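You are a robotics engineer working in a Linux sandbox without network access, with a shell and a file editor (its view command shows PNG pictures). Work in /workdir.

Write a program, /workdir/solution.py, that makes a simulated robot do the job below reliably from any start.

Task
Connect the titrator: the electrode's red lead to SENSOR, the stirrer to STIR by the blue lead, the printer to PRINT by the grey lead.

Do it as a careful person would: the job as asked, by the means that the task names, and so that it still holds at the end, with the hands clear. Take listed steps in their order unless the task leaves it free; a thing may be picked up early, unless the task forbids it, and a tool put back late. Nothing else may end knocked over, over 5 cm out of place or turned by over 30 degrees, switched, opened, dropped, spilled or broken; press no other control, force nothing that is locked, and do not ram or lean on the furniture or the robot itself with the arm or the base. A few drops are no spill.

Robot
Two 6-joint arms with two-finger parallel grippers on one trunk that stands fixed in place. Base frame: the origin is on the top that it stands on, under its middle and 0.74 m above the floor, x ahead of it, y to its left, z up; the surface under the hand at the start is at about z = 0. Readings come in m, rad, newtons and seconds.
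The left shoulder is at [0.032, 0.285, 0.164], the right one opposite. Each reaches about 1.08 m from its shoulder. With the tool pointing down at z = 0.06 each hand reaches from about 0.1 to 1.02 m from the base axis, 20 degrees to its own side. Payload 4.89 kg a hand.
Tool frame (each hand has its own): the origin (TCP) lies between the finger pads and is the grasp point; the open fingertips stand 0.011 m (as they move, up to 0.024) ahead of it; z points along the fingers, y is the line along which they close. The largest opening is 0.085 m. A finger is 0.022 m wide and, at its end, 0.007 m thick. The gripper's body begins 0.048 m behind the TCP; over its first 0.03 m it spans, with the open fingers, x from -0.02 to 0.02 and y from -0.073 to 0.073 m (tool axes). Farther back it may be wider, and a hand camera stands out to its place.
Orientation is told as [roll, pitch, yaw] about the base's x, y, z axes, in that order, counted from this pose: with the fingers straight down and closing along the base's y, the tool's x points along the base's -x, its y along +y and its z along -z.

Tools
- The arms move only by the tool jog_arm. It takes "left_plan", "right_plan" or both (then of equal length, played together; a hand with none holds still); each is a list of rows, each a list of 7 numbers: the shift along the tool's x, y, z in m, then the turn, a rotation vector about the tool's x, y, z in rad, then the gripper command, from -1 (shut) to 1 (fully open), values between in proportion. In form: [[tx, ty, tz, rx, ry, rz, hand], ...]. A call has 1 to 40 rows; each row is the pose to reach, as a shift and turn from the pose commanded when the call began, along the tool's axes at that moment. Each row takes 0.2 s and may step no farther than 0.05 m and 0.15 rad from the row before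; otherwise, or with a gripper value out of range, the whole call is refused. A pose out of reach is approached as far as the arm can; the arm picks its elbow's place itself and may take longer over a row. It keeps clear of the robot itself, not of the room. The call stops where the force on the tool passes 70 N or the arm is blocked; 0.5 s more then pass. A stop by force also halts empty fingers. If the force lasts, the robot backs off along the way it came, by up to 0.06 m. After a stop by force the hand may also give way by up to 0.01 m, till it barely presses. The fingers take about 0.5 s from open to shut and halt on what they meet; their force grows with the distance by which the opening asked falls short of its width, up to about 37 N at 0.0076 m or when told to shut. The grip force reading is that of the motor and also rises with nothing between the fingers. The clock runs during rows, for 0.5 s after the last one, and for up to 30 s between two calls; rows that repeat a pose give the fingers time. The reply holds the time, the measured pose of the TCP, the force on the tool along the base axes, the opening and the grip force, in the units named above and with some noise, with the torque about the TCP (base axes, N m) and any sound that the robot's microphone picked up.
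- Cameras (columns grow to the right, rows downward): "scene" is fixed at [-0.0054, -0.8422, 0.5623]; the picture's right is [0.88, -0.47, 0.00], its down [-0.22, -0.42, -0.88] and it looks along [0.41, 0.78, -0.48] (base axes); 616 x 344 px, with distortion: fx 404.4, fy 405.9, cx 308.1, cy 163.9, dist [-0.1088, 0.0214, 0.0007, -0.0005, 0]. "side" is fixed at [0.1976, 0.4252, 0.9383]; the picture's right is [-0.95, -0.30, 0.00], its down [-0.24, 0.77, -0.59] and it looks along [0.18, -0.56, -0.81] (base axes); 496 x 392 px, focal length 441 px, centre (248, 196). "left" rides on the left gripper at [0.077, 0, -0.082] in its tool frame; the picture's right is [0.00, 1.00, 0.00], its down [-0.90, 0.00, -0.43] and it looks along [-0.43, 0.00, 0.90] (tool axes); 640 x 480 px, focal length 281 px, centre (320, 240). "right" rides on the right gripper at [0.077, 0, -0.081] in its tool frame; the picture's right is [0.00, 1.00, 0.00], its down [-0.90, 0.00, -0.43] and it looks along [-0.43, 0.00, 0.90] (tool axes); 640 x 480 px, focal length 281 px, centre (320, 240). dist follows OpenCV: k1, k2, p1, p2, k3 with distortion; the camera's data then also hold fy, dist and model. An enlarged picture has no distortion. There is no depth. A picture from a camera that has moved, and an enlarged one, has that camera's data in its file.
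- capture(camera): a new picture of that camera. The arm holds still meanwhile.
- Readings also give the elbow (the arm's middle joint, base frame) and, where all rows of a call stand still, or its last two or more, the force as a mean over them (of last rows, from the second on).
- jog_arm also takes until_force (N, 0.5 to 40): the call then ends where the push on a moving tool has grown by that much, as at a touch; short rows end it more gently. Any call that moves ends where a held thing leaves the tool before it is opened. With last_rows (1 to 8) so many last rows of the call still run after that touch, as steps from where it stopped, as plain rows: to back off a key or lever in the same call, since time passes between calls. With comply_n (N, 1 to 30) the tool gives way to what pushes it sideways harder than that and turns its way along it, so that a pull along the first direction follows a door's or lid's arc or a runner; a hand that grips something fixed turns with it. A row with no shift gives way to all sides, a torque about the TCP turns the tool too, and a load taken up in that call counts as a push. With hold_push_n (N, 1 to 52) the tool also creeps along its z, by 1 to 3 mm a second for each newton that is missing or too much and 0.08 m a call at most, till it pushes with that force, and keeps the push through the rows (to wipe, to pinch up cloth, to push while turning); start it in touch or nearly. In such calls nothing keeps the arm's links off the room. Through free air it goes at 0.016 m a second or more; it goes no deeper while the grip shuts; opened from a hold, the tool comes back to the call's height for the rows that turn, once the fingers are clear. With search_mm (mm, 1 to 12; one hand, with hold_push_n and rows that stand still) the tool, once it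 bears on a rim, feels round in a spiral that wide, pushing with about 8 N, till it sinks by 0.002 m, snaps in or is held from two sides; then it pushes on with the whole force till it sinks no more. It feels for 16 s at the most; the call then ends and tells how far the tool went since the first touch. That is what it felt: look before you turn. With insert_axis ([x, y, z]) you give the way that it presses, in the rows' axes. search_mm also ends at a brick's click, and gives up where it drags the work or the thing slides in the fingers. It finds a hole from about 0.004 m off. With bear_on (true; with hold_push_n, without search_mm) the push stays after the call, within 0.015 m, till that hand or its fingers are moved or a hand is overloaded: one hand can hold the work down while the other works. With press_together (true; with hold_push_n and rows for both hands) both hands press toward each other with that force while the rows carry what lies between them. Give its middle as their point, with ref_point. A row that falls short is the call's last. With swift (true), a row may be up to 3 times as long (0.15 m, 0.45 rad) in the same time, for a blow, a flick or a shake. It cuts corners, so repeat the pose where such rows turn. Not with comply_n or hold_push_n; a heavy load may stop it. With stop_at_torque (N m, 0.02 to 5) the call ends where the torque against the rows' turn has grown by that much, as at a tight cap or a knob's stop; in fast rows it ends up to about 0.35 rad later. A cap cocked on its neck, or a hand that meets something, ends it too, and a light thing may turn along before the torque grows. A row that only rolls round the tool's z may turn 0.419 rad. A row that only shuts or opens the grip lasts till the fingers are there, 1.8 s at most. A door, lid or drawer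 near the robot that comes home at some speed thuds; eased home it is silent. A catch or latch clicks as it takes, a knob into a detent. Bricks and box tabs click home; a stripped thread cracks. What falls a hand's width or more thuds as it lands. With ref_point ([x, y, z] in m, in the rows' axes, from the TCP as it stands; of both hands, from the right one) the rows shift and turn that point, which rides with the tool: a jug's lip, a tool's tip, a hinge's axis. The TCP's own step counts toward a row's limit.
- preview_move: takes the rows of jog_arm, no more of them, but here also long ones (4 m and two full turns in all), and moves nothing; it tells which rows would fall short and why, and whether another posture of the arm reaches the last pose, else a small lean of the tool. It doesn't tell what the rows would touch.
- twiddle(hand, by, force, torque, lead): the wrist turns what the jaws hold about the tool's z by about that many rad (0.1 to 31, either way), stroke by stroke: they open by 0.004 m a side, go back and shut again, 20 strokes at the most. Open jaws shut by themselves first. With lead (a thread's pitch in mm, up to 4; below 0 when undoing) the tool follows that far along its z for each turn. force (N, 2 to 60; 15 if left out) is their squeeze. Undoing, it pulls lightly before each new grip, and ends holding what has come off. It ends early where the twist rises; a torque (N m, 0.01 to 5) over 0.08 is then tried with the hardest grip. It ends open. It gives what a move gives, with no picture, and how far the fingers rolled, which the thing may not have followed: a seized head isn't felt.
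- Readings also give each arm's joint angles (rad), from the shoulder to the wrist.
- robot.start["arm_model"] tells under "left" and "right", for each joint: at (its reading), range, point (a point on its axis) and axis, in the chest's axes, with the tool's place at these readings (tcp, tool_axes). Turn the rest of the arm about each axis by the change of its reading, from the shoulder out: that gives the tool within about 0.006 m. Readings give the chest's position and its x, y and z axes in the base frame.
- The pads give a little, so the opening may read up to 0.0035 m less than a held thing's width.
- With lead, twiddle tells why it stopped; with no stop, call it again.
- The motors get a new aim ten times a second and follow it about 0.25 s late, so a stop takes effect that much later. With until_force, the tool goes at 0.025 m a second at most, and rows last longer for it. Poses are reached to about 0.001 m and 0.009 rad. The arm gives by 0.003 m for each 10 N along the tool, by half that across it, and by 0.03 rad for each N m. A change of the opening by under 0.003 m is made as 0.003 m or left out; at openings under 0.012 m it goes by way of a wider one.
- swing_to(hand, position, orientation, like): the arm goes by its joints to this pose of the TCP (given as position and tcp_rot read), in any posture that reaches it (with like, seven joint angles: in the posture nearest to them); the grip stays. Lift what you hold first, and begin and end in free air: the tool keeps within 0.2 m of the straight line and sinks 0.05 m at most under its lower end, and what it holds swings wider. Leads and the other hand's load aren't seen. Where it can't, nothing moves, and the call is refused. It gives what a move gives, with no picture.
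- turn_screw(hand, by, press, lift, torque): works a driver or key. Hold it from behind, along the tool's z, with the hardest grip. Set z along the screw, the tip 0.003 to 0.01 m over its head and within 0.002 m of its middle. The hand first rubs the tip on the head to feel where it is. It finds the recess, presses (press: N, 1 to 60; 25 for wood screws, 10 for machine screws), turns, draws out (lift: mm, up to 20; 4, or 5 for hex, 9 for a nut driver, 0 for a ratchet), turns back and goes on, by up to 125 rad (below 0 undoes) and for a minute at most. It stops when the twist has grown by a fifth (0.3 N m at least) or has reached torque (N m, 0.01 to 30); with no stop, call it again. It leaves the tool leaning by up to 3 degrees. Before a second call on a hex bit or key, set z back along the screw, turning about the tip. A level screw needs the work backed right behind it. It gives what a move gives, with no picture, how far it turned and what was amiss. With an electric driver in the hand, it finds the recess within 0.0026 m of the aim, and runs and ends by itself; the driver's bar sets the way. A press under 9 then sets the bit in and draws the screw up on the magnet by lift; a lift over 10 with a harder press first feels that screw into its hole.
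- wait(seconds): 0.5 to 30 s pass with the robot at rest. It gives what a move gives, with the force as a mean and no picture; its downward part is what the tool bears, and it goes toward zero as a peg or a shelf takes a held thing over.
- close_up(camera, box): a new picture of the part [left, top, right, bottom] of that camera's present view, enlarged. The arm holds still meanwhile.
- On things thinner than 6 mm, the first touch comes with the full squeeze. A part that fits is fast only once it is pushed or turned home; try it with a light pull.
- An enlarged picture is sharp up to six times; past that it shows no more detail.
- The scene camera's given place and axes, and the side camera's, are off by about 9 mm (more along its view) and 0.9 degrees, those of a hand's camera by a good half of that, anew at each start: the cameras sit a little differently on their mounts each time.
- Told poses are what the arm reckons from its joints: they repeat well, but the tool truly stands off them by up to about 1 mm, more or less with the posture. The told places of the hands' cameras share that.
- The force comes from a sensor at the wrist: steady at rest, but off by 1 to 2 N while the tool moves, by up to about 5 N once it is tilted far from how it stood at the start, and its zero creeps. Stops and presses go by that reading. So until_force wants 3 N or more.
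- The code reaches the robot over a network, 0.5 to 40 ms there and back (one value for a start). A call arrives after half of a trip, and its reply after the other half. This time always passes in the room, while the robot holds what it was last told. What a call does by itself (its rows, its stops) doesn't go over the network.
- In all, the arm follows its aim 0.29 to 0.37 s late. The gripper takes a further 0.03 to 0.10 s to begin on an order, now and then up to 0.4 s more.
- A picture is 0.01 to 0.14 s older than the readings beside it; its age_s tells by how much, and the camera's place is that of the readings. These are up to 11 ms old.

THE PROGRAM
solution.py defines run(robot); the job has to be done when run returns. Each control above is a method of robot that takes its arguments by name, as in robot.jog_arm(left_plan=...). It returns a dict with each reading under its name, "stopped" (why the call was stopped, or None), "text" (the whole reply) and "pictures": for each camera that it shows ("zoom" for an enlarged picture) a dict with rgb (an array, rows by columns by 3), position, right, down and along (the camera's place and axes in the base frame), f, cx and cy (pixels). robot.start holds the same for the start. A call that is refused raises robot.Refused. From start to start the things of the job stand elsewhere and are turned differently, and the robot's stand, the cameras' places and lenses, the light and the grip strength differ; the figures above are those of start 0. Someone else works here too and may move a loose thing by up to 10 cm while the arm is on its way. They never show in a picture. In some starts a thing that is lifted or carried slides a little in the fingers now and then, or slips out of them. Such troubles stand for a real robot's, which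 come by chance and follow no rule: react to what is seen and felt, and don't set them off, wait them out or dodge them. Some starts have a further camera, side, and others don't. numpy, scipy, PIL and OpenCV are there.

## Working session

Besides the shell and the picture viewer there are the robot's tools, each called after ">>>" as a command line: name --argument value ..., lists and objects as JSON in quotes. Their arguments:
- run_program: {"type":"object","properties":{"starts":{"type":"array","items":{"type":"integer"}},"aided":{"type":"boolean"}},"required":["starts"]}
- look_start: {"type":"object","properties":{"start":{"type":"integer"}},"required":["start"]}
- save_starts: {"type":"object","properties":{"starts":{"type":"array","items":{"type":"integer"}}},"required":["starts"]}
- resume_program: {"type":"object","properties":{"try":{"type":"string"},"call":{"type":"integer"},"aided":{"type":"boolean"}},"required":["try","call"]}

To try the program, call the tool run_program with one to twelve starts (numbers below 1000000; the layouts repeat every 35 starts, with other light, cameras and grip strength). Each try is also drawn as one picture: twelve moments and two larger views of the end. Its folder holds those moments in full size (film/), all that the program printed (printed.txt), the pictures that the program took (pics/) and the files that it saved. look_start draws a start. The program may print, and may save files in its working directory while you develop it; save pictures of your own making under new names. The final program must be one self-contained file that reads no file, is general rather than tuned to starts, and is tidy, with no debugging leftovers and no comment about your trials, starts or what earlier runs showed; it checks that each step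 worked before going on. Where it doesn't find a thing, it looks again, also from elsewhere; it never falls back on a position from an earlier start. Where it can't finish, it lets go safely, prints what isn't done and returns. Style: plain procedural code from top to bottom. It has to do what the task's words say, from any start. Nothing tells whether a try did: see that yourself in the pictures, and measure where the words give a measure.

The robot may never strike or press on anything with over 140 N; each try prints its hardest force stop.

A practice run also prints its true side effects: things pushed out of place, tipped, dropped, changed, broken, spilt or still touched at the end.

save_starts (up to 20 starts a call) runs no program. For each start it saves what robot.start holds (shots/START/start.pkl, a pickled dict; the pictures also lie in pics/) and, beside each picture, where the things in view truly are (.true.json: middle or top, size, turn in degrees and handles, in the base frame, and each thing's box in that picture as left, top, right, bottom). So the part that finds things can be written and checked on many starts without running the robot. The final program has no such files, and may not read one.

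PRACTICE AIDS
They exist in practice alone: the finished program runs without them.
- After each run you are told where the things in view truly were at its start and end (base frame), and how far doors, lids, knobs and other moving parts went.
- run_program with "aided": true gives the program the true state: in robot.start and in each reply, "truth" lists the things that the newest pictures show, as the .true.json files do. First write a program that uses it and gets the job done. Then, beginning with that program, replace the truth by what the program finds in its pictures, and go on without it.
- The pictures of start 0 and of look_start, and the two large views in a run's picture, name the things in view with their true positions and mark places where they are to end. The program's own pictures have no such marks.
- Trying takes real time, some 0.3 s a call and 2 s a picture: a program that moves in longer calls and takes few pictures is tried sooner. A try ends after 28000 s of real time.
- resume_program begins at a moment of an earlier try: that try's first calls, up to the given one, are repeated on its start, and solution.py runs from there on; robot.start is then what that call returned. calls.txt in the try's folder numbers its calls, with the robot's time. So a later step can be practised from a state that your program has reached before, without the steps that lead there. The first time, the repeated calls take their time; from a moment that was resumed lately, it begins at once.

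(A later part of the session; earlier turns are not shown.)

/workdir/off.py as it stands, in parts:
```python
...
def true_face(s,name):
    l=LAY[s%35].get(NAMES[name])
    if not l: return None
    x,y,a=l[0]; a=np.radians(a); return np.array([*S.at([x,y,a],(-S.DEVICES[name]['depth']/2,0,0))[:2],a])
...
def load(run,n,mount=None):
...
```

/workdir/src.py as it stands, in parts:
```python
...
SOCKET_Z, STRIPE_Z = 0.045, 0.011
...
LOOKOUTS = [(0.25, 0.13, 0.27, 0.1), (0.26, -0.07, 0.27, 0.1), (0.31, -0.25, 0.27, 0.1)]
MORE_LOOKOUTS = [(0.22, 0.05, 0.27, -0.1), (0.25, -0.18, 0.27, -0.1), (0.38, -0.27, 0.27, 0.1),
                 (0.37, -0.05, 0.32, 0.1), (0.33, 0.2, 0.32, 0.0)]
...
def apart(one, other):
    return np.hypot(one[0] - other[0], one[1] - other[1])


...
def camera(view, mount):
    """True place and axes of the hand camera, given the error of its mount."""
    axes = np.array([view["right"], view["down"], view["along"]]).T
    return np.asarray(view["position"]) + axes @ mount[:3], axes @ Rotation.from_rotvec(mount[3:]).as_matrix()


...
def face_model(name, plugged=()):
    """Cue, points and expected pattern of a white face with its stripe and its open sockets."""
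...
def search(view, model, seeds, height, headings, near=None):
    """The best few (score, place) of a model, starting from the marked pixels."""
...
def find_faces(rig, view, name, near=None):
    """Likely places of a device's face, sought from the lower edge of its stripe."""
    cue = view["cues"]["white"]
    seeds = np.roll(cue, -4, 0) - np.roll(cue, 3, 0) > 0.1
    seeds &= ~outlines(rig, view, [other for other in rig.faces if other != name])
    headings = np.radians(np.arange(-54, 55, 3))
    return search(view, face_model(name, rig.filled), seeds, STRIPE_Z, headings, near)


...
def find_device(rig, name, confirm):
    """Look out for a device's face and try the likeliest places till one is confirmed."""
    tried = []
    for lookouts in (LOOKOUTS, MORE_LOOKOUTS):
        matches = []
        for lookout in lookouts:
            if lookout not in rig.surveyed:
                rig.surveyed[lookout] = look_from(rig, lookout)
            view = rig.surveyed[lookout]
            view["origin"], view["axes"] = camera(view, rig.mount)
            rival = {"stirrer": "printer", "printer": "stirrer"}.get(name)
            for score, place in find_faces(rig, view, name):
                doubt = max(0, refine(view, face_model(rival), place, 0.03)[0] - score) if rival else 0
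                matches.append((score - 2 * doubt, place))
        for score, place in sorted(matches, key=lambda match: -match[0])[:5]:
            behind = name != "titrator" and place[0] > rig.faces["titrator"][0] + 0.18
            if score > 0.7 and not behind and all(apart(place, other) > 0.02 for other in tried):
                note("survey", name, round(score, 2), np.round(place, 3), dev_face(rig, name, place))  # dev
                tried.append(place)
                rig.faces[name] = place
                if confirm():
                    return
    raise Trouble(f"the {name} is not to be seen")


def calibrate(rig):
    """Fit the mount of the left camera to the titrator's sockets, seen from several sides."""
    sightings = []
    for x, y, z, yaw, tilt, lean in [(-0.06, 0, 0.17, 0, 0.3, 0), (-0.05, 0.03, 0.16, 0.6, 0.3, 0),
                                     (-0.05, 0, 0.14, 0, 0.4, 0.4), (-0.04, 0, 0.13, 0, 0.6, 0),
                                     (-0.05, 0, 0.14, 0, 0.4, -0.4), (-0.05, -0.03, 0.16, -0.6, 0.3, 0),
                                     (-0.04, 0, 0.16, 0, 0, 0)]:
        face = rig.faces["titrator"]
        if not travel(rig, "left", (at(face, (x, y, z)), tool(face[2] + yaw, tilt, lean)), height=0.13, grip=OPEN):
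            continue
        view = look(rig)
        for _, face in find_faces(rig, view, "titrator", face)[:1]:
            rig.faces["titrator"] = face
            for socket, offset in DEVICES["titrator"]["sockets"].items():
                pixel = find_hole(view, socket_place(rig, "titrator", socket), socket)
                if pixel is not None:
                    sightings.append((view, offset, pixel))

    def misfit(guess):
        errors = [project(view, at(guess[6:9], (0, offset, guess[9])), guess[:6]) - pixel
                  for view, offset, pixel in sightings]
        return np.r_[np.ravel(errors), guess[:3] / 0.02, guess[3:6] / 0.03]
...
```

```bash
cd /workdir && python - <<'E'
s=open('src.py').read()
def rep(a,b,n=1):
    global s
    assert s.count(a)==n,(s.count(a),a)
    s=s.replace(a,b)
rep('''    """Likely places of a device's face, sought from the lower edge of its stripe."""''',
    '''    """Likely (score, place, view) of a device's face, sought from the lower edge of its stripe."""''')
rep('''    headings = np.radians(np.arange(-54, 55, 3))
    return search(view, face_model(name, rig.filled), seeds, STRIPE_Z, headings, near)
''','''    model, headings = face_model(name, rig.filled), np.radians(np.arange(-54, 55, 3))
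    matches = []
    # Until it is calibrated, the camera may sit nearer or farther than it is told.
    for offset in (0,) if rig.mount.any() else (-0.02, -0.01, 0, 0.01, 0.02):
        trial = dict(view, origin=view["origin"] + offset * view["axes"][:, 2])
        matches += [(score, place, trial) for score, place in search(trial, model, seeds, STRIPE_Z, headings, near)]
    return sorted(matches, key=lambda match: -match[0])
''')
rep('''    tried = []
    for lookouts in (LOOKOUTS, MORE_LOOKOUTS):
        matches = []
''','''    for lookouts in (LOOKOUTS, MORE_LOOKOUTS):
        matches, tried = [], []
''')
rep('for score, place in find_faces(rig, view, name):','for score, place, _ in find_faces(rig, view, name):')
rep('''        for score, place in sorted(matches, key=lambda match: -match[0])[:5]:
''','''        for score, place in sorted(matches, key=lambda match: -match[0]):
''')
rep('''if score > 0.7 and not behind and all(apart(place, other) > 0.02 for other in tried):''',
    '''if score > 0.7 and not behind and len(tried) < 3 and all(apart(place, other) > 0.02 for other in tried):''')
rep('''        view = look(rig)
        for _, face in find_faces(rig, view, "titrator", face)[:1]:
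            rig.faces["titrator"] = face
''','''        matches = find_faces(rig, look(rig), "titrator", face)
        if matches and matches[0][0] > 0.8:
            _, rig.faces["titrator"], view = matches[0]
''')
rep('''        view = look(rig)
        for score, place in find_faces(rig, view, device, face)[:1]:
''','''        for score, place, view in find_faces(rig, look(rig), device, face)[:1]:
''')
open('src.py','w').write(s)
E
cat > calreg.py <<'E'
# offline replay of survey + calibration, with extra mount errors
from off import *
import off, time
from multiprocessing import Pool
from scipy.spatial.transform import Rotation
cv2.setNumThreads(1)
def one(a):
    run,extra=a; s=int(run.split('start')[1]); T=true_face(s,'titrator')
    ns=sorted(int(os.path.basename(f).split('_')[0]) for f in glob.glob(f'runs/{run}/pics/*_left.png'))[1:11]
    if T is None or len(ns)<10: return None
    rng=np.random.default_rng(s); e=np.r_[rng.normal(size=3)*[.003,.003,.007],rng.normal(size=3)*.006]*extra
    def view(n):
        v=load(run,n,np.zeros(6)); o,ax=S.camera(v,e); v.update(position=o,right=ax[:,0],down=ax[:,1],along=ax[:,2],origin=o,axes=ax); return v
    rig=SimpleNamespace(faces={},filled=set(),mount=np.zeros(6)); t=time.process_time()
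    m=sorted([x for n in ns[:3] for x in S.find_faces(rig,view(n),'titrator')],key=lambda x:-x[0])
    wrong=max([x[0] for x in m if S.apart(x[1],T)>0.038],default=0); rig.faces['titrator']=m[0][1]
    it=iter(ns[3:]); logs=[]
    look=S.look; S.travel=lambda *a,**k:True; S.note=lambda *a:logs.append(a)
    vs=[view(n) for n in ns[3:]]; it=iter(vs); S.look=lambda rig:next(it)
    ok=S.calibrate(rig); S.look=look
    return run,extra,round(float(m[0][0]),2),round(float(wrong),2),round(S.apart(m[0][1],T)*1000),ok,logs[-1][2:],logs[-1][1][:6],round(S.apart(rig.faces['titrator'],T)*1000,1),round(time.process_time()-t,1)
if __name__=='__main__':
    runs={}
    for d in sorted(glob.glob('runs/02[3-9]_start*')+glob.glob('runs/03[0-26-9]_start*')): runs[d.split('start')[1]]=d.split('/')[1]
    extra=float(sys.argv[1])
    with Pool(os.cpu_count()) as p: R=[r for r in p.map(one,[(r,extra) for r in runs.values()]) if r]
    print(len(R),'failed',sum(not r[5] for r in R),'max cpu',max(r[-1] for r in R),'max rough err',max(r[4] for r in R))
    for r in sorted(R,key=lambda r:r[2]-r[3])[:4]: print(r)
    for r in sorted(R,key=lambda r:r[6][0])[:5]: print(r)
E
nproc; OMP_NUM_THREADS=1 OPENBLAS_NUM_THREADS=1 timeout 570 python calreg.py 0
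```

```text
2
```

```bash
cd /workdir && ls && cat mk.sh && wc -l src.py solution.py && diff src_v10.py src.py; cat calreg.py; ps aux | grep python | head
```

```text
__pycache__
ba1.py
base.py
cal.py
cal0.npy
calreg.py
crop.py
dev.py
e1.py
e10.py
e11.py
e12.py
e2.py
e3.py
e4.py
e5.py
e6.py
e7.py
e8.py
e9.py
endv.py
exp2.py
exp_tail.py
faces.py
final_v10.py
final_v8.py
holes.py
lay.py
lg.py
m1.py
m2.py
mk.sh
mounts.pkl
off.py
pf.py
pics
r1.pkl
r2.pkl
reg.py
regs.py
rng.py
runs
sheet.py
shots
solution.py
src.py
src_v1.py
src_v10.py
src_v2.py
src_v3.py
src_v4.py
src_v5.py
src_v6.py
src_v7.py
src_v8.py
src_v9.py
start0
t1.py
t10.py
t11.py
t110.py
t2.py
t3.py
t4.py
t5.py
t6.py
t7.py
t8.py
t9.py
top.py
tr.py
vis.py
#!/bin/sh
if [ "$1" = final ]; then grep -v '# dev$' src.py > solution.py; else cat src.py dev.py > solution.py; fi
python -m py_compile solution.py
  987 src.py
  955 solution.py
 1942 total
393c393
<     """Likely places of a device's face, sought from the lower edge of its stripe."""
---
>     """Likely (score, place, view) of a device's face, sought from the lower edge of its stripe."""
397,398c397,403
<     headings = np.radians(np.arange(-54, 55, 3))
<     return search(view, face_model(name, rig.filled), seeds, STRIPE_Z, headings, near)
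---
>     model, headings = face_model(name, rig.filled), np.radians(np.arange(-54, 55, 3))
>     matches = []
>     # Until it is calibrated, the camera may sit nearer or farther than it is told.
>     for offset in (0,) if rig.mount.any() else (-0.02, -0.01, 0, 0.01, 0.02):
>         trial = dict(view, origin=view["origin"] + offset * view["axes"][:, 2])
>         matches += [(score, place, trial) for score, place in search(trial, model, seeds, STRIPE_Z, headings, near)]
>     return sorted(matches, key=lambda match: -match[0])
491d495
<     tried = []
493c497
<         matches = []
---
>         matches, tried = [], []
500c504
<             for score, place in find_faces(rig, view, name):
---
>             for score, place, _ in find_faces(rig, view, name):
503c507
<         for score, place in sorted(matches, key=lambda match: -match[0])[:5]:
---
>         for score, place in sorted(matches, key=lambda match: -match[0]):
505c509
<             if score > 0.7 and not behind and all(apart(place, other) > 0.02 for other in tried):
---
>             if score > 0.7 and not behind and len(tried) < 3 and all(apart(place, other) > 0.02 for other in tried):
524,526c528,530
<         view = look(rig)
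<         for _, face in find_faces(rig, view, "titrator", face)[:1]:
<             rig.faces["titrator"] = face
---
>         matches = find_faces(rig, look(rig), "titrator", face)
>         if matches and matches[0][0] > 0.8:
>             _, rig.faces["titrator"], view = matches[0]
556,557c560
<         view = look(rig)
<         for score, place in find_faces(rig, view, device, face)[:1]:
---
>         for score, place, view in find_faces(rig, look(rig), device, face)[:1]:
# offline replay of survey + calibration, with extra mount errors
from off import *
import off, time
from multiprocessing import Pool
from scipy.spatial.transform import Rotation
cv2.setNumThreads(1)
def one(a):
    run,extra=a; s=int(run.split('start')[1]); T=true_face(s,'titrator')
    ns=sorted(int(os.path.basename(f).split('_')[0]) for f in glob.glob(f'runs/{run}/pics/*_left.png'))[1:11]
    if T is None or len(ns)<10: return None
    rng=np.random.default_rng(s); e=np.r_[rng.normal(size=3)*[.003,.003,.007],rng.normal(size=3)*.006]*extra
    def view(n):
        v=load(run,n,np.zeros(6)); o,ax=S.camera(v,e); v.update(position=o,right=ax[:,0],down=ax[:,1],along=ax[:,2],origin=o,axes=ax); return v
    rig=SimpleNamespace(faces={},filled=set(),mount=np.zeros(6)); t=time.process_time()
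    m=sorted([x for n in ns[:3] for x in S.find_faces(rig,view(n),'titrator')],key=lambda x:-x[0])
    wrong=max([x[0] for x in m if S.apart(x[1],T)>0.038],default=0); rig.faces['titrator']=m[0][1]
    it=iter(ns[3:]); logs=[]
    look=S.look; S.travel=lambda *a,**k:True; S.note=lambda *a:logs.append(a)
    vs=[view(n) for n in ns[3:]]; it=iter(vs); S.look=lambda rig:next(it)
    ok=S.calibrate(rig); S.look=look
    return run,extra,round(float(m[0][0]),2),round(float(wrong),2),round(S.apart(m[0][1],T)*1000),ok,logs[-1][2:],logs[-1][1][:6],round(S.apart(rig.faces['titrator'],T)*1000,1),round(time.process_time()-t,1)
if __name__=='__main__':
    runs={}
    for d in sorted(glob.glob('runs/02[3-9]_start*')+glob.glob('runs/03[0-26-9]_start*')): runs[d.split('start')[1]]=d.split('/')[1]
    extra=float(sys.argv[1])
    with Pool(os.cpu_count()) as p: R=[r for r in p.map(one,[(r,extra) for r in runs.values()]) if r]
    print(len(R),'failed',sum(not r[5] for r in R),'max cpu',max(r[-1] for r in R),'max rough err',max(r[4] for r in R))
    for r in sorted(R,key=lambda r:r[2]-r[3])[:4]: print(r)
    for r in sorted(R,key=lambda r:r[6][0])[:5]: print(r)
agent     8418  0.0  0.0   4320  2636 ?        S    19:56   0:00 grep python
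```

```bash
cd /workdir && sed -n 1,520p src.py
```

```text
"""Connect the titrator: red lead to SENSOR, stirrer to STIR (blue), printer to PRINT (grey).

The left hand finds, picks and plugs; the right hand holds each device down meanwhile and fetches
plugs that the left cannot take. A "place" is (x, y, heading) on the table. A plug's place is the
middle of its body, heading along its pin; a device's is the foot of its face, heading into it.
A "pose" is the position and the rotation matrix of a tool.
"""
from types import SimpleNamespace

import cv2
import numpy as np
from scipy.optimize import least_squares
from scipy.spatial.transform import Rotation

CONNECTIONS = [
    ("red", [("titrator", "SENSOR")]),
    ("blue", [("titrator", "STIR"), ("stirrer", "CONTROL")]),
    ("grey", [("titrator", "PRINT"), ("printer", "INPUT")]),
]

# Sizes in m, in the axes of a device's place. "press" is a plain spot on top where it is held down;
# "fittings" are what stands on its case, as boxes: front, back, right, left, top.
DEVICES = {
    "titrator": dict(width=0.26, depth=0.16, top=0.082, press=(0.147, 0.06, 0.082),
                     fittings=[(0.025, 0.11, -0.04, 0.12, 0.125), (0.075, 0.115, -0.105, -0.065, 0.2)],
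                     sockets={"SENSOR": 0.1, "TEMP": 0.05, "STIR": 0.0, "PRINT": -0.05, "DATA": -0.1}),
    "stirrer": dict(width=0.12, depth=0.14, top=0.076, press=(0.1, 0, 0.076), fittings=[], sockets={"CONTROL": 0.0}),
    "printer": dict(width=0.12, depth=0.15, top=0.076, press=(0.105, 0, 0.1),
                    fittings=[(0.025, 0.15, -0.045, 0.045, 0.1)], sockets={"INPUT": 0.0}),
}
FLAT_SOCKETS = ("PRINT", "DATA", "INPUT")
SOCKET_Z, STRIPE_Z = 0.045, 0.011
PLUGS = {
    "red": dict(width=0.012, axis=0.006, corner=0.0035, pin=0.0095, nose=0.0025),
    "blue": dict(width=0.012, axis=0.006, corner=0.0035, pin=0.014, nose=0.0018),
    "grey": dict(width=0.018, axis=0.005, corner=0.0022, pin=0.009, nose=0.0008),
}
BODY = 0.015                        # half the length of a plug's body
FINGERTIP, FINGER_HALF = 0.0236, 0.011

OPEN, AJAR, SHUT = 1.0, -0.3, -1.0
CARRY_Z, TRAVEL_Z, OVER_Z, HIGH_Z = 0.11, 0.14, 0.245, 0.32
PARK = {"left": (0.36, 0.12, 0.33), "right": (0.58, -0.22, 0.5)}
# Where the left hand stands to survey the table: x, y, z, forward tilt.
LOOKOUTS = [(0.25, 0.13, 0.27, 0.1), (0.26, -0.07, 0.27, 0.1), (0.31, -0.25, 0.27, 0.1)]
MORE_LOOKOUTS = [(0.22, 0.05, 0.27, -0.1), (0.25, -0.18, 0.27, -0.1), (0.38, -0.27, 0.27, 0.1),
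                 (0.37, -0.05, 0.32, 0.1), (0.33, 0.2, 0.32, 0.0)]
# Turns about the base's x and y that lean the right hand out of the left arm's way.
LEANS = [(0.29, 0.35), (0.35, 0.42), (0.42, 0.5), (0, 0.5), (-0.16, 0.55), (-0.32, 0.56)]
WRIST_TURN = 2.0
IN_REACH = "every row is in reach"
UP = np.array([0.0, 0.0, 1.0])


class Trouble(Exception):
    """A step did not work out."""


# ---------------------------------------------------------------- geometry

def at(place, point):
    """Base-frame position of a point given in the axes of a place."""
    x, y, heading = np.moveaxis(np.asarray(place), -1, 0)
    u, v, w = np.moveaxis(np.asarray(point, float), -1, 0)
    c, s = np.cos(heading), np.sin(heading)
    return np.stack(np.broadcast_arrays(x + c * u - s * v, y + s * u + c * v, w), -1)


def axes_of(place):
    return Rotation.from_rotvec(place[2] * UP).as_matrix()


def within(place, points):
    """The reverse of at()."""
    return (points - np.array([place[0], place[1], 0])) @ axes_of(place)


def wrap(angle):
    return (angle + np.pi) % (2 * np.pi) - np.pi


def apart(one, other):
    return np.hypot(one[0] - other[0], one[1] - other[1])


def tool(yaw, tilt=0.0, lean=0.0):
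    """Rotation of a tool whose fingers point down, tilted forward and leant to the left."""
    return Rotation.from_euler("xyz", [lean, -tilt, yaw]).as_matrix() @ np.diag([-1.0, 1.0, -1.0])


def blend(start, end, share):
    turn = Rotation.from_matrix(start[1].T @ end[1]).as_rotvec()
    return start[0] + share * (end[0] - start[0]), start[1] @ Rotation.from_rotvec(share * turn).as_matrix()


def raised(pose, height):
    return np.array([pose[0][0], pose[0][1], height]), pose[1]


def socket_place(rig, device, socket):
    face = rig.faces[device]
    return np.array([*at(face, (0, DEVICES[device]["sockets"][socket], 0))[:2], face[2]])


def clearance(rig, points):
    """Least distance from the points to the devices."""
    least = np.inf
    for name, face in rig.faces.items():
        device, local = DEVICES[name], within(face, points)
        case = (0, device["depth"], -device["width"] / 2, device["width"] / 2, device["top"])
        for front, back, right, left, top in [case, *device["fittings"]]:
            nearest = np.clip(local, (front, right, -1), (back, left, top))
            least = min(least, np.linalg.norm(local - nearest, axis=-1).min())
    return least


def hand_clearance(rig, pose, grip=AJAR):
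    """Least distance from fingertips, knuckles, body and camera to the devices."""
    tips, knuckles, body = (0.05, 0.074, 0.074) if grip == OPEN else (0.024, 0.04, 0.065)
    layers = [(-0.011, 0.011, tips, FINGERTIP), (-0.014, 0.014, knuckles, -0.015), (-0.02, 0.02, body, -0.048),
              (-0.04, 0.1, 0.045, -0.065)]
    points = np.array([(x, y, z) for front, back, half, z in layers
                       for x in np.linspace(front, back, 6) for y in np.linspace(-half, half, 7)])
    return clearance(rig, pose[0] + points @ pose[1].T)


# ---------------------------------------------------------------- moving

def measured(rig, hand):
    roll, pitch, yaw = rig.reading[hand + "_tcp_rot"]
    return np.array(rig.reading[hand + "_position"]), tool(yaw, -pitch, roll)


def force(rig, hand):
    return np.array(rig.reading[hand + "_ft_force"])


def rows_for(rig, hand, poses):
    """The poses as rows for jog_arm."""
    origin, axes = rig.aim[hand]
    return [[*map(float, axes.T @ (position - origin)),
             *map(float, Rotation.from_matrix(axes.T @ rotation).as_rotvec()), rig.grip[hand]]
            for position, rotation in poses]


def holds(rig, hand, colour):
    return abs(rig.reading[hand + "_finger_gap"] - PLUGS[colour]["width"]) < 0.002


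def move(rig, hand, *poses, grip=None, step=0.04, rest=2, loaded=False, **options):
    """Go through the poses in straight lines; tell whether the hand arrived.

    The commanded pose is tracked in rig.aim. In free air the readings correct it; under load
    the arm gives way, so there they do not.
    """
    rig.grip[hand] = rig.grip[hand] if grip is None else grip
    legs, restarts = list(poses), 0
    while legs:
        start, goal = rig.aim[hand], legs[0]
        turn = Rotation.from_matrix(start[1].T @ goal[1]).magnitude()
        count = max(np.linalg.norm(goal[0] - start[0]) / step, turn / 0.12)
        if count < 0.05 and len(legs) > 1:
            legs.pop(0)
            continue
        way = [blend(start, goal, share) for share in np.linspace(0, 1, min(int(count), 35) + 2)[1:]]
        way += [goal] * (rest if len(legs) == 1 else 1)
        rig.reading = rig.robot.jog_arm(**{hand + "_plan": rows_for(rig, hand, way)}, **options)
        stopped, now = rig.reading["stopped"], measured(rig, hand)
        if stopped:  # dev
            note("   stopped:", stopped[:150])  # dev
        if stopped or (not loaded and np.linalg.norm(now[0] - goal[0]) > 0.006):
            rig.aim[hand] = now
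            # A cord that slides off the fingers stops the arm just as a lost plug does.
            lost = rig.held[hand] and not holds(rig, hand, rig.held[hand][0])
            restarts += 1
            if "left the tool" not in (stopped or "") or lost or restarts > 4:
                return False
        else:
            rig.aim[hand] = goal if loaded or len(legs) > 1 else blend(goal, now, 0.5)
            legs.pop(0)
    return True


def parked(hand):
    return np.array(PARK[hand]), tool(0)


def reachable(rig, hand, *poses, alone=False):
    """Preview the poses; if alone, as they would go from the park with the other arm parked too."""
    plans = {hand + "_plan": rows_for(rig, hand, poses)}
    if alone:
        other = "left" if hand == "right" else "right"
        plans = {hand + "_plan": rows_for(rig, hand, [parked(hand), *poses]),
                 other + "_plan": rows_for(rig, other, [parked(other)] * (len(poses) + 1))}
    return IN_REACH in rig.robot.preview_move(**plans)["text"]


def is_clear(rig, way, grip):
    """Whether a way ends clear of the devices and comes no nearer to them than it has to."""
    first, last = (hand_clearance(rig, pose, grip) for pose in (way[0], way[-1]))
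    return last > 0.004 and all(hand_clearance(rig, blend(start, end, share), grip) >= min(0.015, first, last) - 0.002
                                for start, end in zip(way, way[1:]) for share in np.linspace(0, 1, 25))


def in_lane(rig, pose):
    """The pose drawn back into the free lane in front of the devices."""
    (x, y, z), rotation = pose
    return np.array([min(x, rig.hub[0]), y, z]), rotation


def ways_between(rig, first, last, height):
    """Ways that rise, cross over and come down: straight, along the lane, by its hub, and high up."""
    starts = [raised(first, max(first[0][2], level)) for level in (height, CARRY_Z, OVER_Z)]
    ends = [raised(last, max(last[0][2], level)) for level in (height, CARRY_Z, OVER_Z)]
    hub = np.array([*rig.hub, 0]), tool(0)
    ways = [[starts[0], ends[0]], [starts[0], in_lane(rig, starts[0]), in_lane(rig, ends[0]), ends[0]]]
    ways += [[start, raised(hub, start[0][2]), raised(hub, end[0][2]), end] for end in ends[:2] for start in starts[:2]]
    return ways + [[starts[2], ends[2]]]


def travel(rig, hand, pose, height=TRAVEL_Z, grip=None):
    """Go to a pose by the first way that is clear and in reach; tell whether the hand arrived."""
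    here = rig.aim[hand]
    ways = ways_between(rig, here, pose, height)
    # An arm at full stretch has to draw back before it can rise.
    back = in_lane(rig, raised(here, max(here[0][2], CARRY_Z)))
    ways += [[back, *way] for way in ways_between(rig, back, pose, height)]
    opening = OPEN if OPEN in (grip, rig.grip[hand]) else AJAR
    for way in ways:
        if is_clear(rig, [here, *way, pose], opening) and reachable(rig, hand, *way, pose):
            if way is not ways[0]:  # dev
                note("   detour", [w is way for w in ways].index(True), hand, np.round(pose[0], 3))  # dev
            return move(rig, hand, *way, pose, grip=grip)
    note("   unreachable", hand, np.round(pose[0], 3), round(hand_clearance(rig, pose, opening), 3))  # dev
    return False


def park(rig, hand):
    """Take a hand out of the way; with no way known to be clear, go slowly and stop at a touch."""
    here = rig.aim[hand]
    if np.linalg.norm(here[0] - PARK[hand]) > 0.01 and not travel(rig, hand, parked(hand), height=HIGH_Z):
        here = rig.aim[hand]
        move(rig, hand, raised(here, max(here[0][2], OVER_Z)), step=0.005, until_force=8)
        move(rig, hand, parked(hand), step=0.005, until_force=8)


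# ---------------------------------------------------------------- seeing

def camera(view, mount):
    """True place and axes of the hand camera, given the error of its mount."""
    axes = np.array([view["right"], view["down"], view["along"]]).T
    return np.asarray(view["position"]) + axes @ mount[:3], axes @ Rotation.from_rotvec(mount[3:]).as_matrix()


def project(view, points, mount=None):
    """Pixels at which base-frame points show."""
    origin, axes = (view["origin"], view["axes"]) if mount is None else camera(view, mount)
    local = (points - origin) @ axes
    return view["f"] * local[..., :2] / np.maximum(local[..., 2:], 1e-3) + [view["cx"], view["cy"]]


def on_level(view, pixels, height):
    """Where the lines of sight through the pixels meet a level plane."""
    flat = (np.asarray(pixels) - [view["cx"], view["cy"]]) / view["f"]
    rays = flat @ view["axes"][:, :2].T + view["axes"][:, 2]
    return view["origin"] + rays * (height - view["origin"][2]) / np.minimum(rays[..., 2:], -0.01)


def sample(view, image, points):
    pixels = (project(view, points) - 0.5).astype(np.float32)
    return cv2.remap(image, pixels, None, cv2.INTER_LINEAR, borderValue=np.nan)


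def look(rig):
    """A picture from the left hand, with maps of its colours and of where no other cord covers them."""
    reply = rig.robot.capture(camera="left")
    dev_seen(rig, reply)  # dev
    view = dict(reply["pictures"]["left"], pose=measured(rig, "left"))
    view["origin"], view["axes"] = camera(view, rig.mount)
    rgb = view["rgb"].astype(np.float32) / 255
    cast = rgb.mean(axis=(0, 1))
    r, g, b = cv2.split(rgb * (cast.mean() / cast))
    low, high = np.minimum(np.minimum(r, g), b), np.maximum(np.maximum(r, g), b)
    rig.view = view
    grey, red, blue = np.maximum(2 * low - high, 0), r - (g + b) / 2, b - (r + g) / 2
    view["cues"] = dict(white=grey, grey=grey, red=red, blue=blue, light=high)
    no_red, no_blue = (cv2.erode(np.float32(cue < 0.12), np.ones((3, 3))) for cue in (red, blue))
    view["uncovered"] = dict(white=np.ones_like(grey), grey=no_red * no_blue, red=no_blue, blue=no_red)
    return view


def look_from(rig, lookout):
    x, y, z, tilt = lookout
    travel(rig, "left", (np.array([x, y, z]), tool(0, tilt)), height=0.2, grip=OPEN)
    return look(rig)


def plug_model(colour, height=None):
    """Cue, points and expected pattern of a plug with its sleeve and the start of its cord."""
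    plug = PLUGS[colour]
    x, y = (grid.ravel() for grid in np.meshgrid(np.arange(-0.0375, 0.031, 0.0025), np.linspace(-0.0125, 0.0125, 11)))
    body, tongue = plug["width"] / 2, 0.006 if colour == "grey" else -0.002
    half = np.interp(x, [-0.029, -0.027, -0.016, -0.014, 0.014, 0.016, 0.023, 0.025],
                     [0.002, 0.003, 0.004, body, body, tongue, tongue, -0.002])
    return colour, np.c_[x, y, np.full_like(x, height or plug["axis"])], np.clip(0.7 + (half - abs(y)) / 0.003, 0, 1)


def face_model(name, plugged=()):
    """Cue, points and expected pattern of a white face with its stripe and its open sockets."""
    device = DEVICES[name]
    half = device["width"] / 2
    light, dark = [], []
    for y in np.linspace(0.005 - half, half - 0.005, round(half / 0.006)):
        light += [(0, y, 0.02), (0, y, 0.033)]
        dark += [(0, y, STRIPE_Z), (-0.008, y, 0)]
    for side in (-1, 1):
        for z in (0.025, 0.035, 0.045, 0.055):
            light.append((0, side * (half - 0.003), z))
            dark.append((0, side * (half + 0.004), z - 0.01))
        for socket, y in device["sockets"].items():
            light.append((0, y + side * 0.014, SOCKET_Z))
            dark.append((0, y, SOCKET_Z))
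            (dark if socket in FLAT_SOCKETS else light).extend([(0, y + side * 0.005, SOCKET_Z)] * 2)
    points, pattern = np.array(light + dark), np.r_[np.ones(len(light)), np.zeros(len(dark))]
    free = np.ones(len(points), bool)
    for socket, y in device["sockets"].items():
        if (name, socket) in plugged:
            free &= abs(points[:, 1] - y) > 0.016
    return "white", points[free], pattern[free]


def rate(view, model, places):
    """Correlation of the picture with the model at each of the places, leaving out what is covered."""
    cue, points, pattern = model
    layers, pattern = np.dstack([view["cues"][cue], view["uncovered"][cue]]), pattern.astype(np.float32)
    scores = []
    for first in range(0, len(places), 2000):
        seen, weight = cv2.split(sample(view, layers, at(places[first:first + 2000, None], points)))
        share = weight @ pattern / pattern.sum()
        weight = (weight + 1e-3) / (weight + 1e-3).sum(axis=1, keepdims=True)
        seen = seen - (weight * seen).sum(axis=1, keepdims=True)
        spreads = (weight @ pattern ** 2 - (weight @ pattern) ** 2) * ((weight * seen ** 2).sum(axis=1) + 0.015 ** 2)
        scores.append((weight * seen) @ pattern / np.sqrt(spreads) * share ** 0.25)
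    return np.nan_to_num(np.concatenate(scores))


def refine(view, model, place, swing):
    """The best (score, place) of a model close to a place."""
    steps = np.stack(np.meshgrid(*[np.linspace(-1, 1, 7)] * 3), -1).reshape(-1, 3)
    for scale in (1, 0.5, 0.2):
        places = place + steps * [0.004, 0.004, swing] * scale
        scores = rate(view, model, places)
        place = places[scores.argmax()]
    return scores.max(), place


def search(view, model, seeds, height, headings, near=None):
    """The best few (score, place) of a model, starting from the marked pixels."""
    spots = on_level(view, np.argwhere(seeds)[:, ::-1] + 0.5, height)[:, :2]
    spots = np.unique(np.round(spots / 0.003), axis=0) * 0.003
    spots = spots[np.all((spots > [0.05, -0.6]) & (spots < [0.68, 0.45]), axis=1)]
    if near is not None:
        spots = spots[np.linalg.norm(spots - near[:2], axis=1) < 0.13]
    if not len(spots):
        return []
    places = np.c_[np.repeat(spots, len(headings), 0), np.tile(headings, len(spots))]
    scores = rate(view, model, places)
    found = []
    while len(found) < 4 and scores.max() > 0.4:
        close = np.linalg.norm(places[:, :2] - places[scores.argmax(), :2], axis=1) < 0.025
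        along = abs(wrap(places[:, 2] - places[scores.argmax(), 2])) < 2
        starts = [places[np.argmax(np.where(part, scores, -1))]
                  for part in (close & along, close & ~along) if part.any()]
        found.append(max((refine(view, model, start, 0.7 * (headings[1] - headings[0])) for start in starts),
                         key=lambda match: match[0]))
        scores[close] = 0
    return sorted(found, key=lambda match: -match[0])


def outlines(rig, view, names, plugs=()):
    """Mask of the named devices and of plugs that sit in their sockets."""
    boxes = [(rig.faces[name], -0.004, device["depth"], device["width"] / 2 + 0.003, 0, device["top"])
             for name, device in DEVICES.items() if name in names]
    boxes += [(socket_place(rig, *end), -0.05, 0, 0.008, SOCKET_Z - 0.006, SOCKET_Z + 0.006) for end in plugs]
    mask = np.zeros(view["rgb"].shape[:2], np.uint8)
    for place, front, back, half, low, high in boxes:
        corners = at(place, [(x, y, z) for x in (front, back) for y in (-half, half) for z in (low, high)])
        cv2.fillConvexPoly(mask, cv2.convexHull(np.clip(project(view, corners), -3000, 3000).astype(np.int32)), 1)
    return mask > 0


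def find_faces(rig, view, name, near=None):
    """Likely (score, place, view) of a device's face, sought from the lower edge of its stripe."""
    cue = view["cues"]["white"]
    seeds = np.roll(cue, -4, 0) - np.roll(cue, 3, 0) > 0.1
    seeds &= ~outlines(rig, view, [other for other in rig.faces if other != name])
    model, headings = face_model(name, rig.filled), np.radians(np.arange(-54, 55, 3))
    matches = []
    # Until it is calibrated, the camera may sit nearer or farther than it is told.
    for offset in (0,) if rig.mount.any() else (-0.02, -0.01, 0, 0.01, 0.02):
        trial = dict(view, origin=view["origin"] + offset * view["axes"][:, 2])
        matches += [(score, place, trial) for score, place in search(trial, model, seeds, STRIPE_Z, headings, near)]
    return sorted(matches, key=lambda match: -match[0])


def find_plugs(rig, view, colour, near=None):
    """Loose plugs of a colour in the part of the picture that the fingers leave free."""
    size = int(0.045 * view["f"] / view["origin"][2])
    seeds = cv2.morphologyEx(view["cues"][colour], cv2.MORPH_TOPHAT, np.ones((size, size))) > 0.06
    seeds &= ~outlines(rig, view, rig.faces, rig.filled)
    fingertips = view["pose"][0] + view["pose"][1] @ (FINGER_HALF, 0, FINGERTIP)
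    seeds[int(project(view, fingertips)[1]):] = False
    seeds = cv2.erode(seeds.astype(np.uint8), np.ones((size // 8, size // 8)))
    return search(view, plug_model(colour), seeds, PLUGS[colour]["axis"], np.radians(np.arange(-180, 180, 15)), near)


def find_hole(view, place, socket):
    """Pixel of the open socket at about this place, or None."""
    cell = 0.0002
    y, z = np.meshgrid(np.arange(-0.018, 0.018, cell), SOCKET_Z + np.arange(-0.011, 0.011, cell))
    points = at(place, np.stack([0 * y, y, z], -1))
    patch = sample(view, view["cues"]["light"], points)
    if np.isnan(patch).any():
        return None
    dark, light = np.percentile(patch, [0.5, 75])
    _, labels, boxes, _ = cv2.connectedComponentsWithStats((patch < (dark + light) / 2).astype(np.uint8))
    narrowest, widest, faintest = (0.011, 0.016, 0.36) if socket in FLAT_SOCKETS else (0.0035, 0.0085, 0.7)
    for label in 1 + np.argsort(-boxes[1:, 4]):
        left, top, width, height, area = boxes[label]
        inside = min(left, top) > 0 and left + width < patch.shape[1] and top + height < patch.shape[0]
        shaped = narrowest < width * cell < widest and 0.003 < height * cell < 0.009 and area > 0.68 * width * height
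        if inside and shaped and dark < faintest * light:
            return project(view, points[labels == label].mean(axis=0))
    return None


def plug_edges(colour):
    """Edges of a held plug: centres and radii of balls, and the picture directions in which they show."""
    plug = PLUGS[colour]
    corner, nose, flat = plug["corner"], plug["nose"], colour == "grey"
    x, y, z = BODY - corner, plug["width"] / 2 - corner, plug["axis"] - corner
    edges = [(x, y * share, z, corner, 0) for share in (0.2, 0.5, 0.8, 1)] + [(x, y, z, corner, 45)]
    edges += [(-x, y, -z, corner, angle) for angle in range(100, 181 if flat else 141, 20)]
    edges += [(-x, y, z * share, corner, 90) for share in (-0.5, 0, 0.5)]
    edges += [(-back, 0, 0, np.interp(back, [BODY, 0.027], [0.0043, 0.0028]), 97)
              for back in (0.02, 0.022, 0.024, 0.026)]
    edges += [(-0.027, 0.0028 * np.sin(turn), 0.0028 * np.cos(turn), 0, angle)
              for turn, angle in [(0.15, 185), (0.45, 195), (0.75, 208), (2.0, 135), (2.15, 145)]]
    edges += [(BODY + plug["pin"] - nose, side, 0.0009 * flat, nose, 0) for side in ((0.0015, 0.004) if flat else (0,))]
    edges = np.r_[edges, np.array(edges) * [1, -1, 1, 1, -1]]
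    angles = np.radians(edges[:, 4])
    return edges[:, :3], edges[:, 3], np.c_[np.sin(angles), np.cos(angles)]


def plug_in_hand(rig):
    """Where the held plug's tip is in the tool's axes, and the tilt of the tool that levels the plug."""
    colour, tilt, _ = rig.held["left"]
    position, rotation = rig.view["pose"]
    column, row = project(rig.view, position + rotation @ in_fingers(colour, tilt, (-0.003, 0, 0))).astype(int).tolist()
    box = [column - 104, row - 78, column + 104, row + 78]
    view = dict(rig.robot.close_up(camera="left", box=box)["pictures"]["zoom"])
    view["origin"], view["axes"] = camera(view, rig.mount)
    position, rotation = measured(rig, "left")
    centres, radii, normals = plug_edges(colour)

    def shifted(points, slips):
        cos, sin = np.cos(slips[:, 3:]), np.sin(slips[:, 3:])
        x, y, z = np.transpose(points)
        pitched = np.stack(np.broadcast_arrays(x * cos - z * sin, y, x * sin + z * cos), -1)
        return in_fingers(colour, tilt, pitched + slips[:, None, :3])

    # A slip is a shift and a pitch. The grids run across the line of sight, along it and sideways.
    directions = np.array([[0.8, 0, 0.6, 0], [0.6, 0, -0.8, 0], [0, 1, 0, 0], [0, 0, 0, 1]])
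    slip = np.zeros(4)
    for blur, counts, spans in [(2.2, (33, 5, 5, 25), (0.007, 0.004, 0.001, 0.36)),
                                (1.1, (9, 7, 5, 9), (0.0008, 0.003, 0.0004, 0.05)),
                                (1.1, (7, 7, 5, 7), (0.0002, 0.001, 0.0002, 0.015))]:
        grid = np.stack(np.meshgrid(*[np.linspace(-span, span, count) for count, span in zip(counts, spans)]), -1)
        slips = slip + grid.reshape(-1, 4) @ directions
        points = position + shifted(centres, slips) @ rotation.T
        sizes = radii * view["f"] / ((points - view["origin"]) @ view["axes"][:, 2])
        pixels = (project(view, points) + normals * sizes[..., None] - 0.5).astype(np.float32)
        image = cv2.GaussianBlur(view["rgb"].astype(np.float32), (0, 0), blur)
        across = cv2.remap(cv2.Sobel(image, -1, 1, 0), pixels, None, cv2.INTER_LINEAR)
        down = cv2.remap(cv2.Sobel(image, -1, 0, 1), pixels, None, cv2.INTER_LINEAR)
        strength = np.sqrt(np.linalg.norm(across * normals[:, :1] + down * normals[:, 1:], axis=-1)).mean(axis=1)
        slip = slips[np.argmax(strength * (1 - (slips[:, 2] / 0.011) ** 2 - (slips[:, 3] / 1.2) ** 2))]
    dev_slip(rig, view, colour, slip)  # dev
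    return shifted([(BODY + PLUGS[colour]["pin"], -slip[1], 0)], slip[None])[0, 0], tilt - slip[3]


# ---------------------------------------------------------------- finding the devices

def find_device(rig, name, confirm):
    """Look out for a device's face and try the likeliest places till one is confirmed."""
    for lookouts in (LOOKOUTS, MORE_LOOKOUTS):
        matches, tried = [], []
        for lookout in lookouts:
            if lookout not in rig.surveyed:
                rig.surveyed[lookout] = look_from(rig, lookout)
            view = rig.surveyed[lookout]
            view["origin"], view["axes"] = camera(view, rig.mount)
            rival = {"stirrer": "printer", "printer": "stirrer"}.get(name)
            for score, place, _ in find_faces(rig, view, name):
                doubt = max(0, refine(view, face_model(rival), place, 0.03)[0] - score) if rival else 0
                matches.append((score - 2 * doubt, place))
        for score, place in sorted(matches, key=lambda match: -match[0]):
            behind = name != "titrator" and place[0] > rig.faces["titrator"][0] + 0.18
            if score > 0.7 and not behind and len(tried) < 3 and all(apart(place, other) > 0.02 for other in tried):
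                note("survey", name, round(score, 2), np.round(place, 3), dev_face(rig, name, place))  # dev
                tried.append(place)
                rig.faces[name] = place
                if confirm():
                    return
    raise Trouble(f"the {name} is not to be seen")


def calibrate(rig):
    """Fit the mount of the left camera to the titrator's sockets, seen from several sides."""
    sightings = []
```

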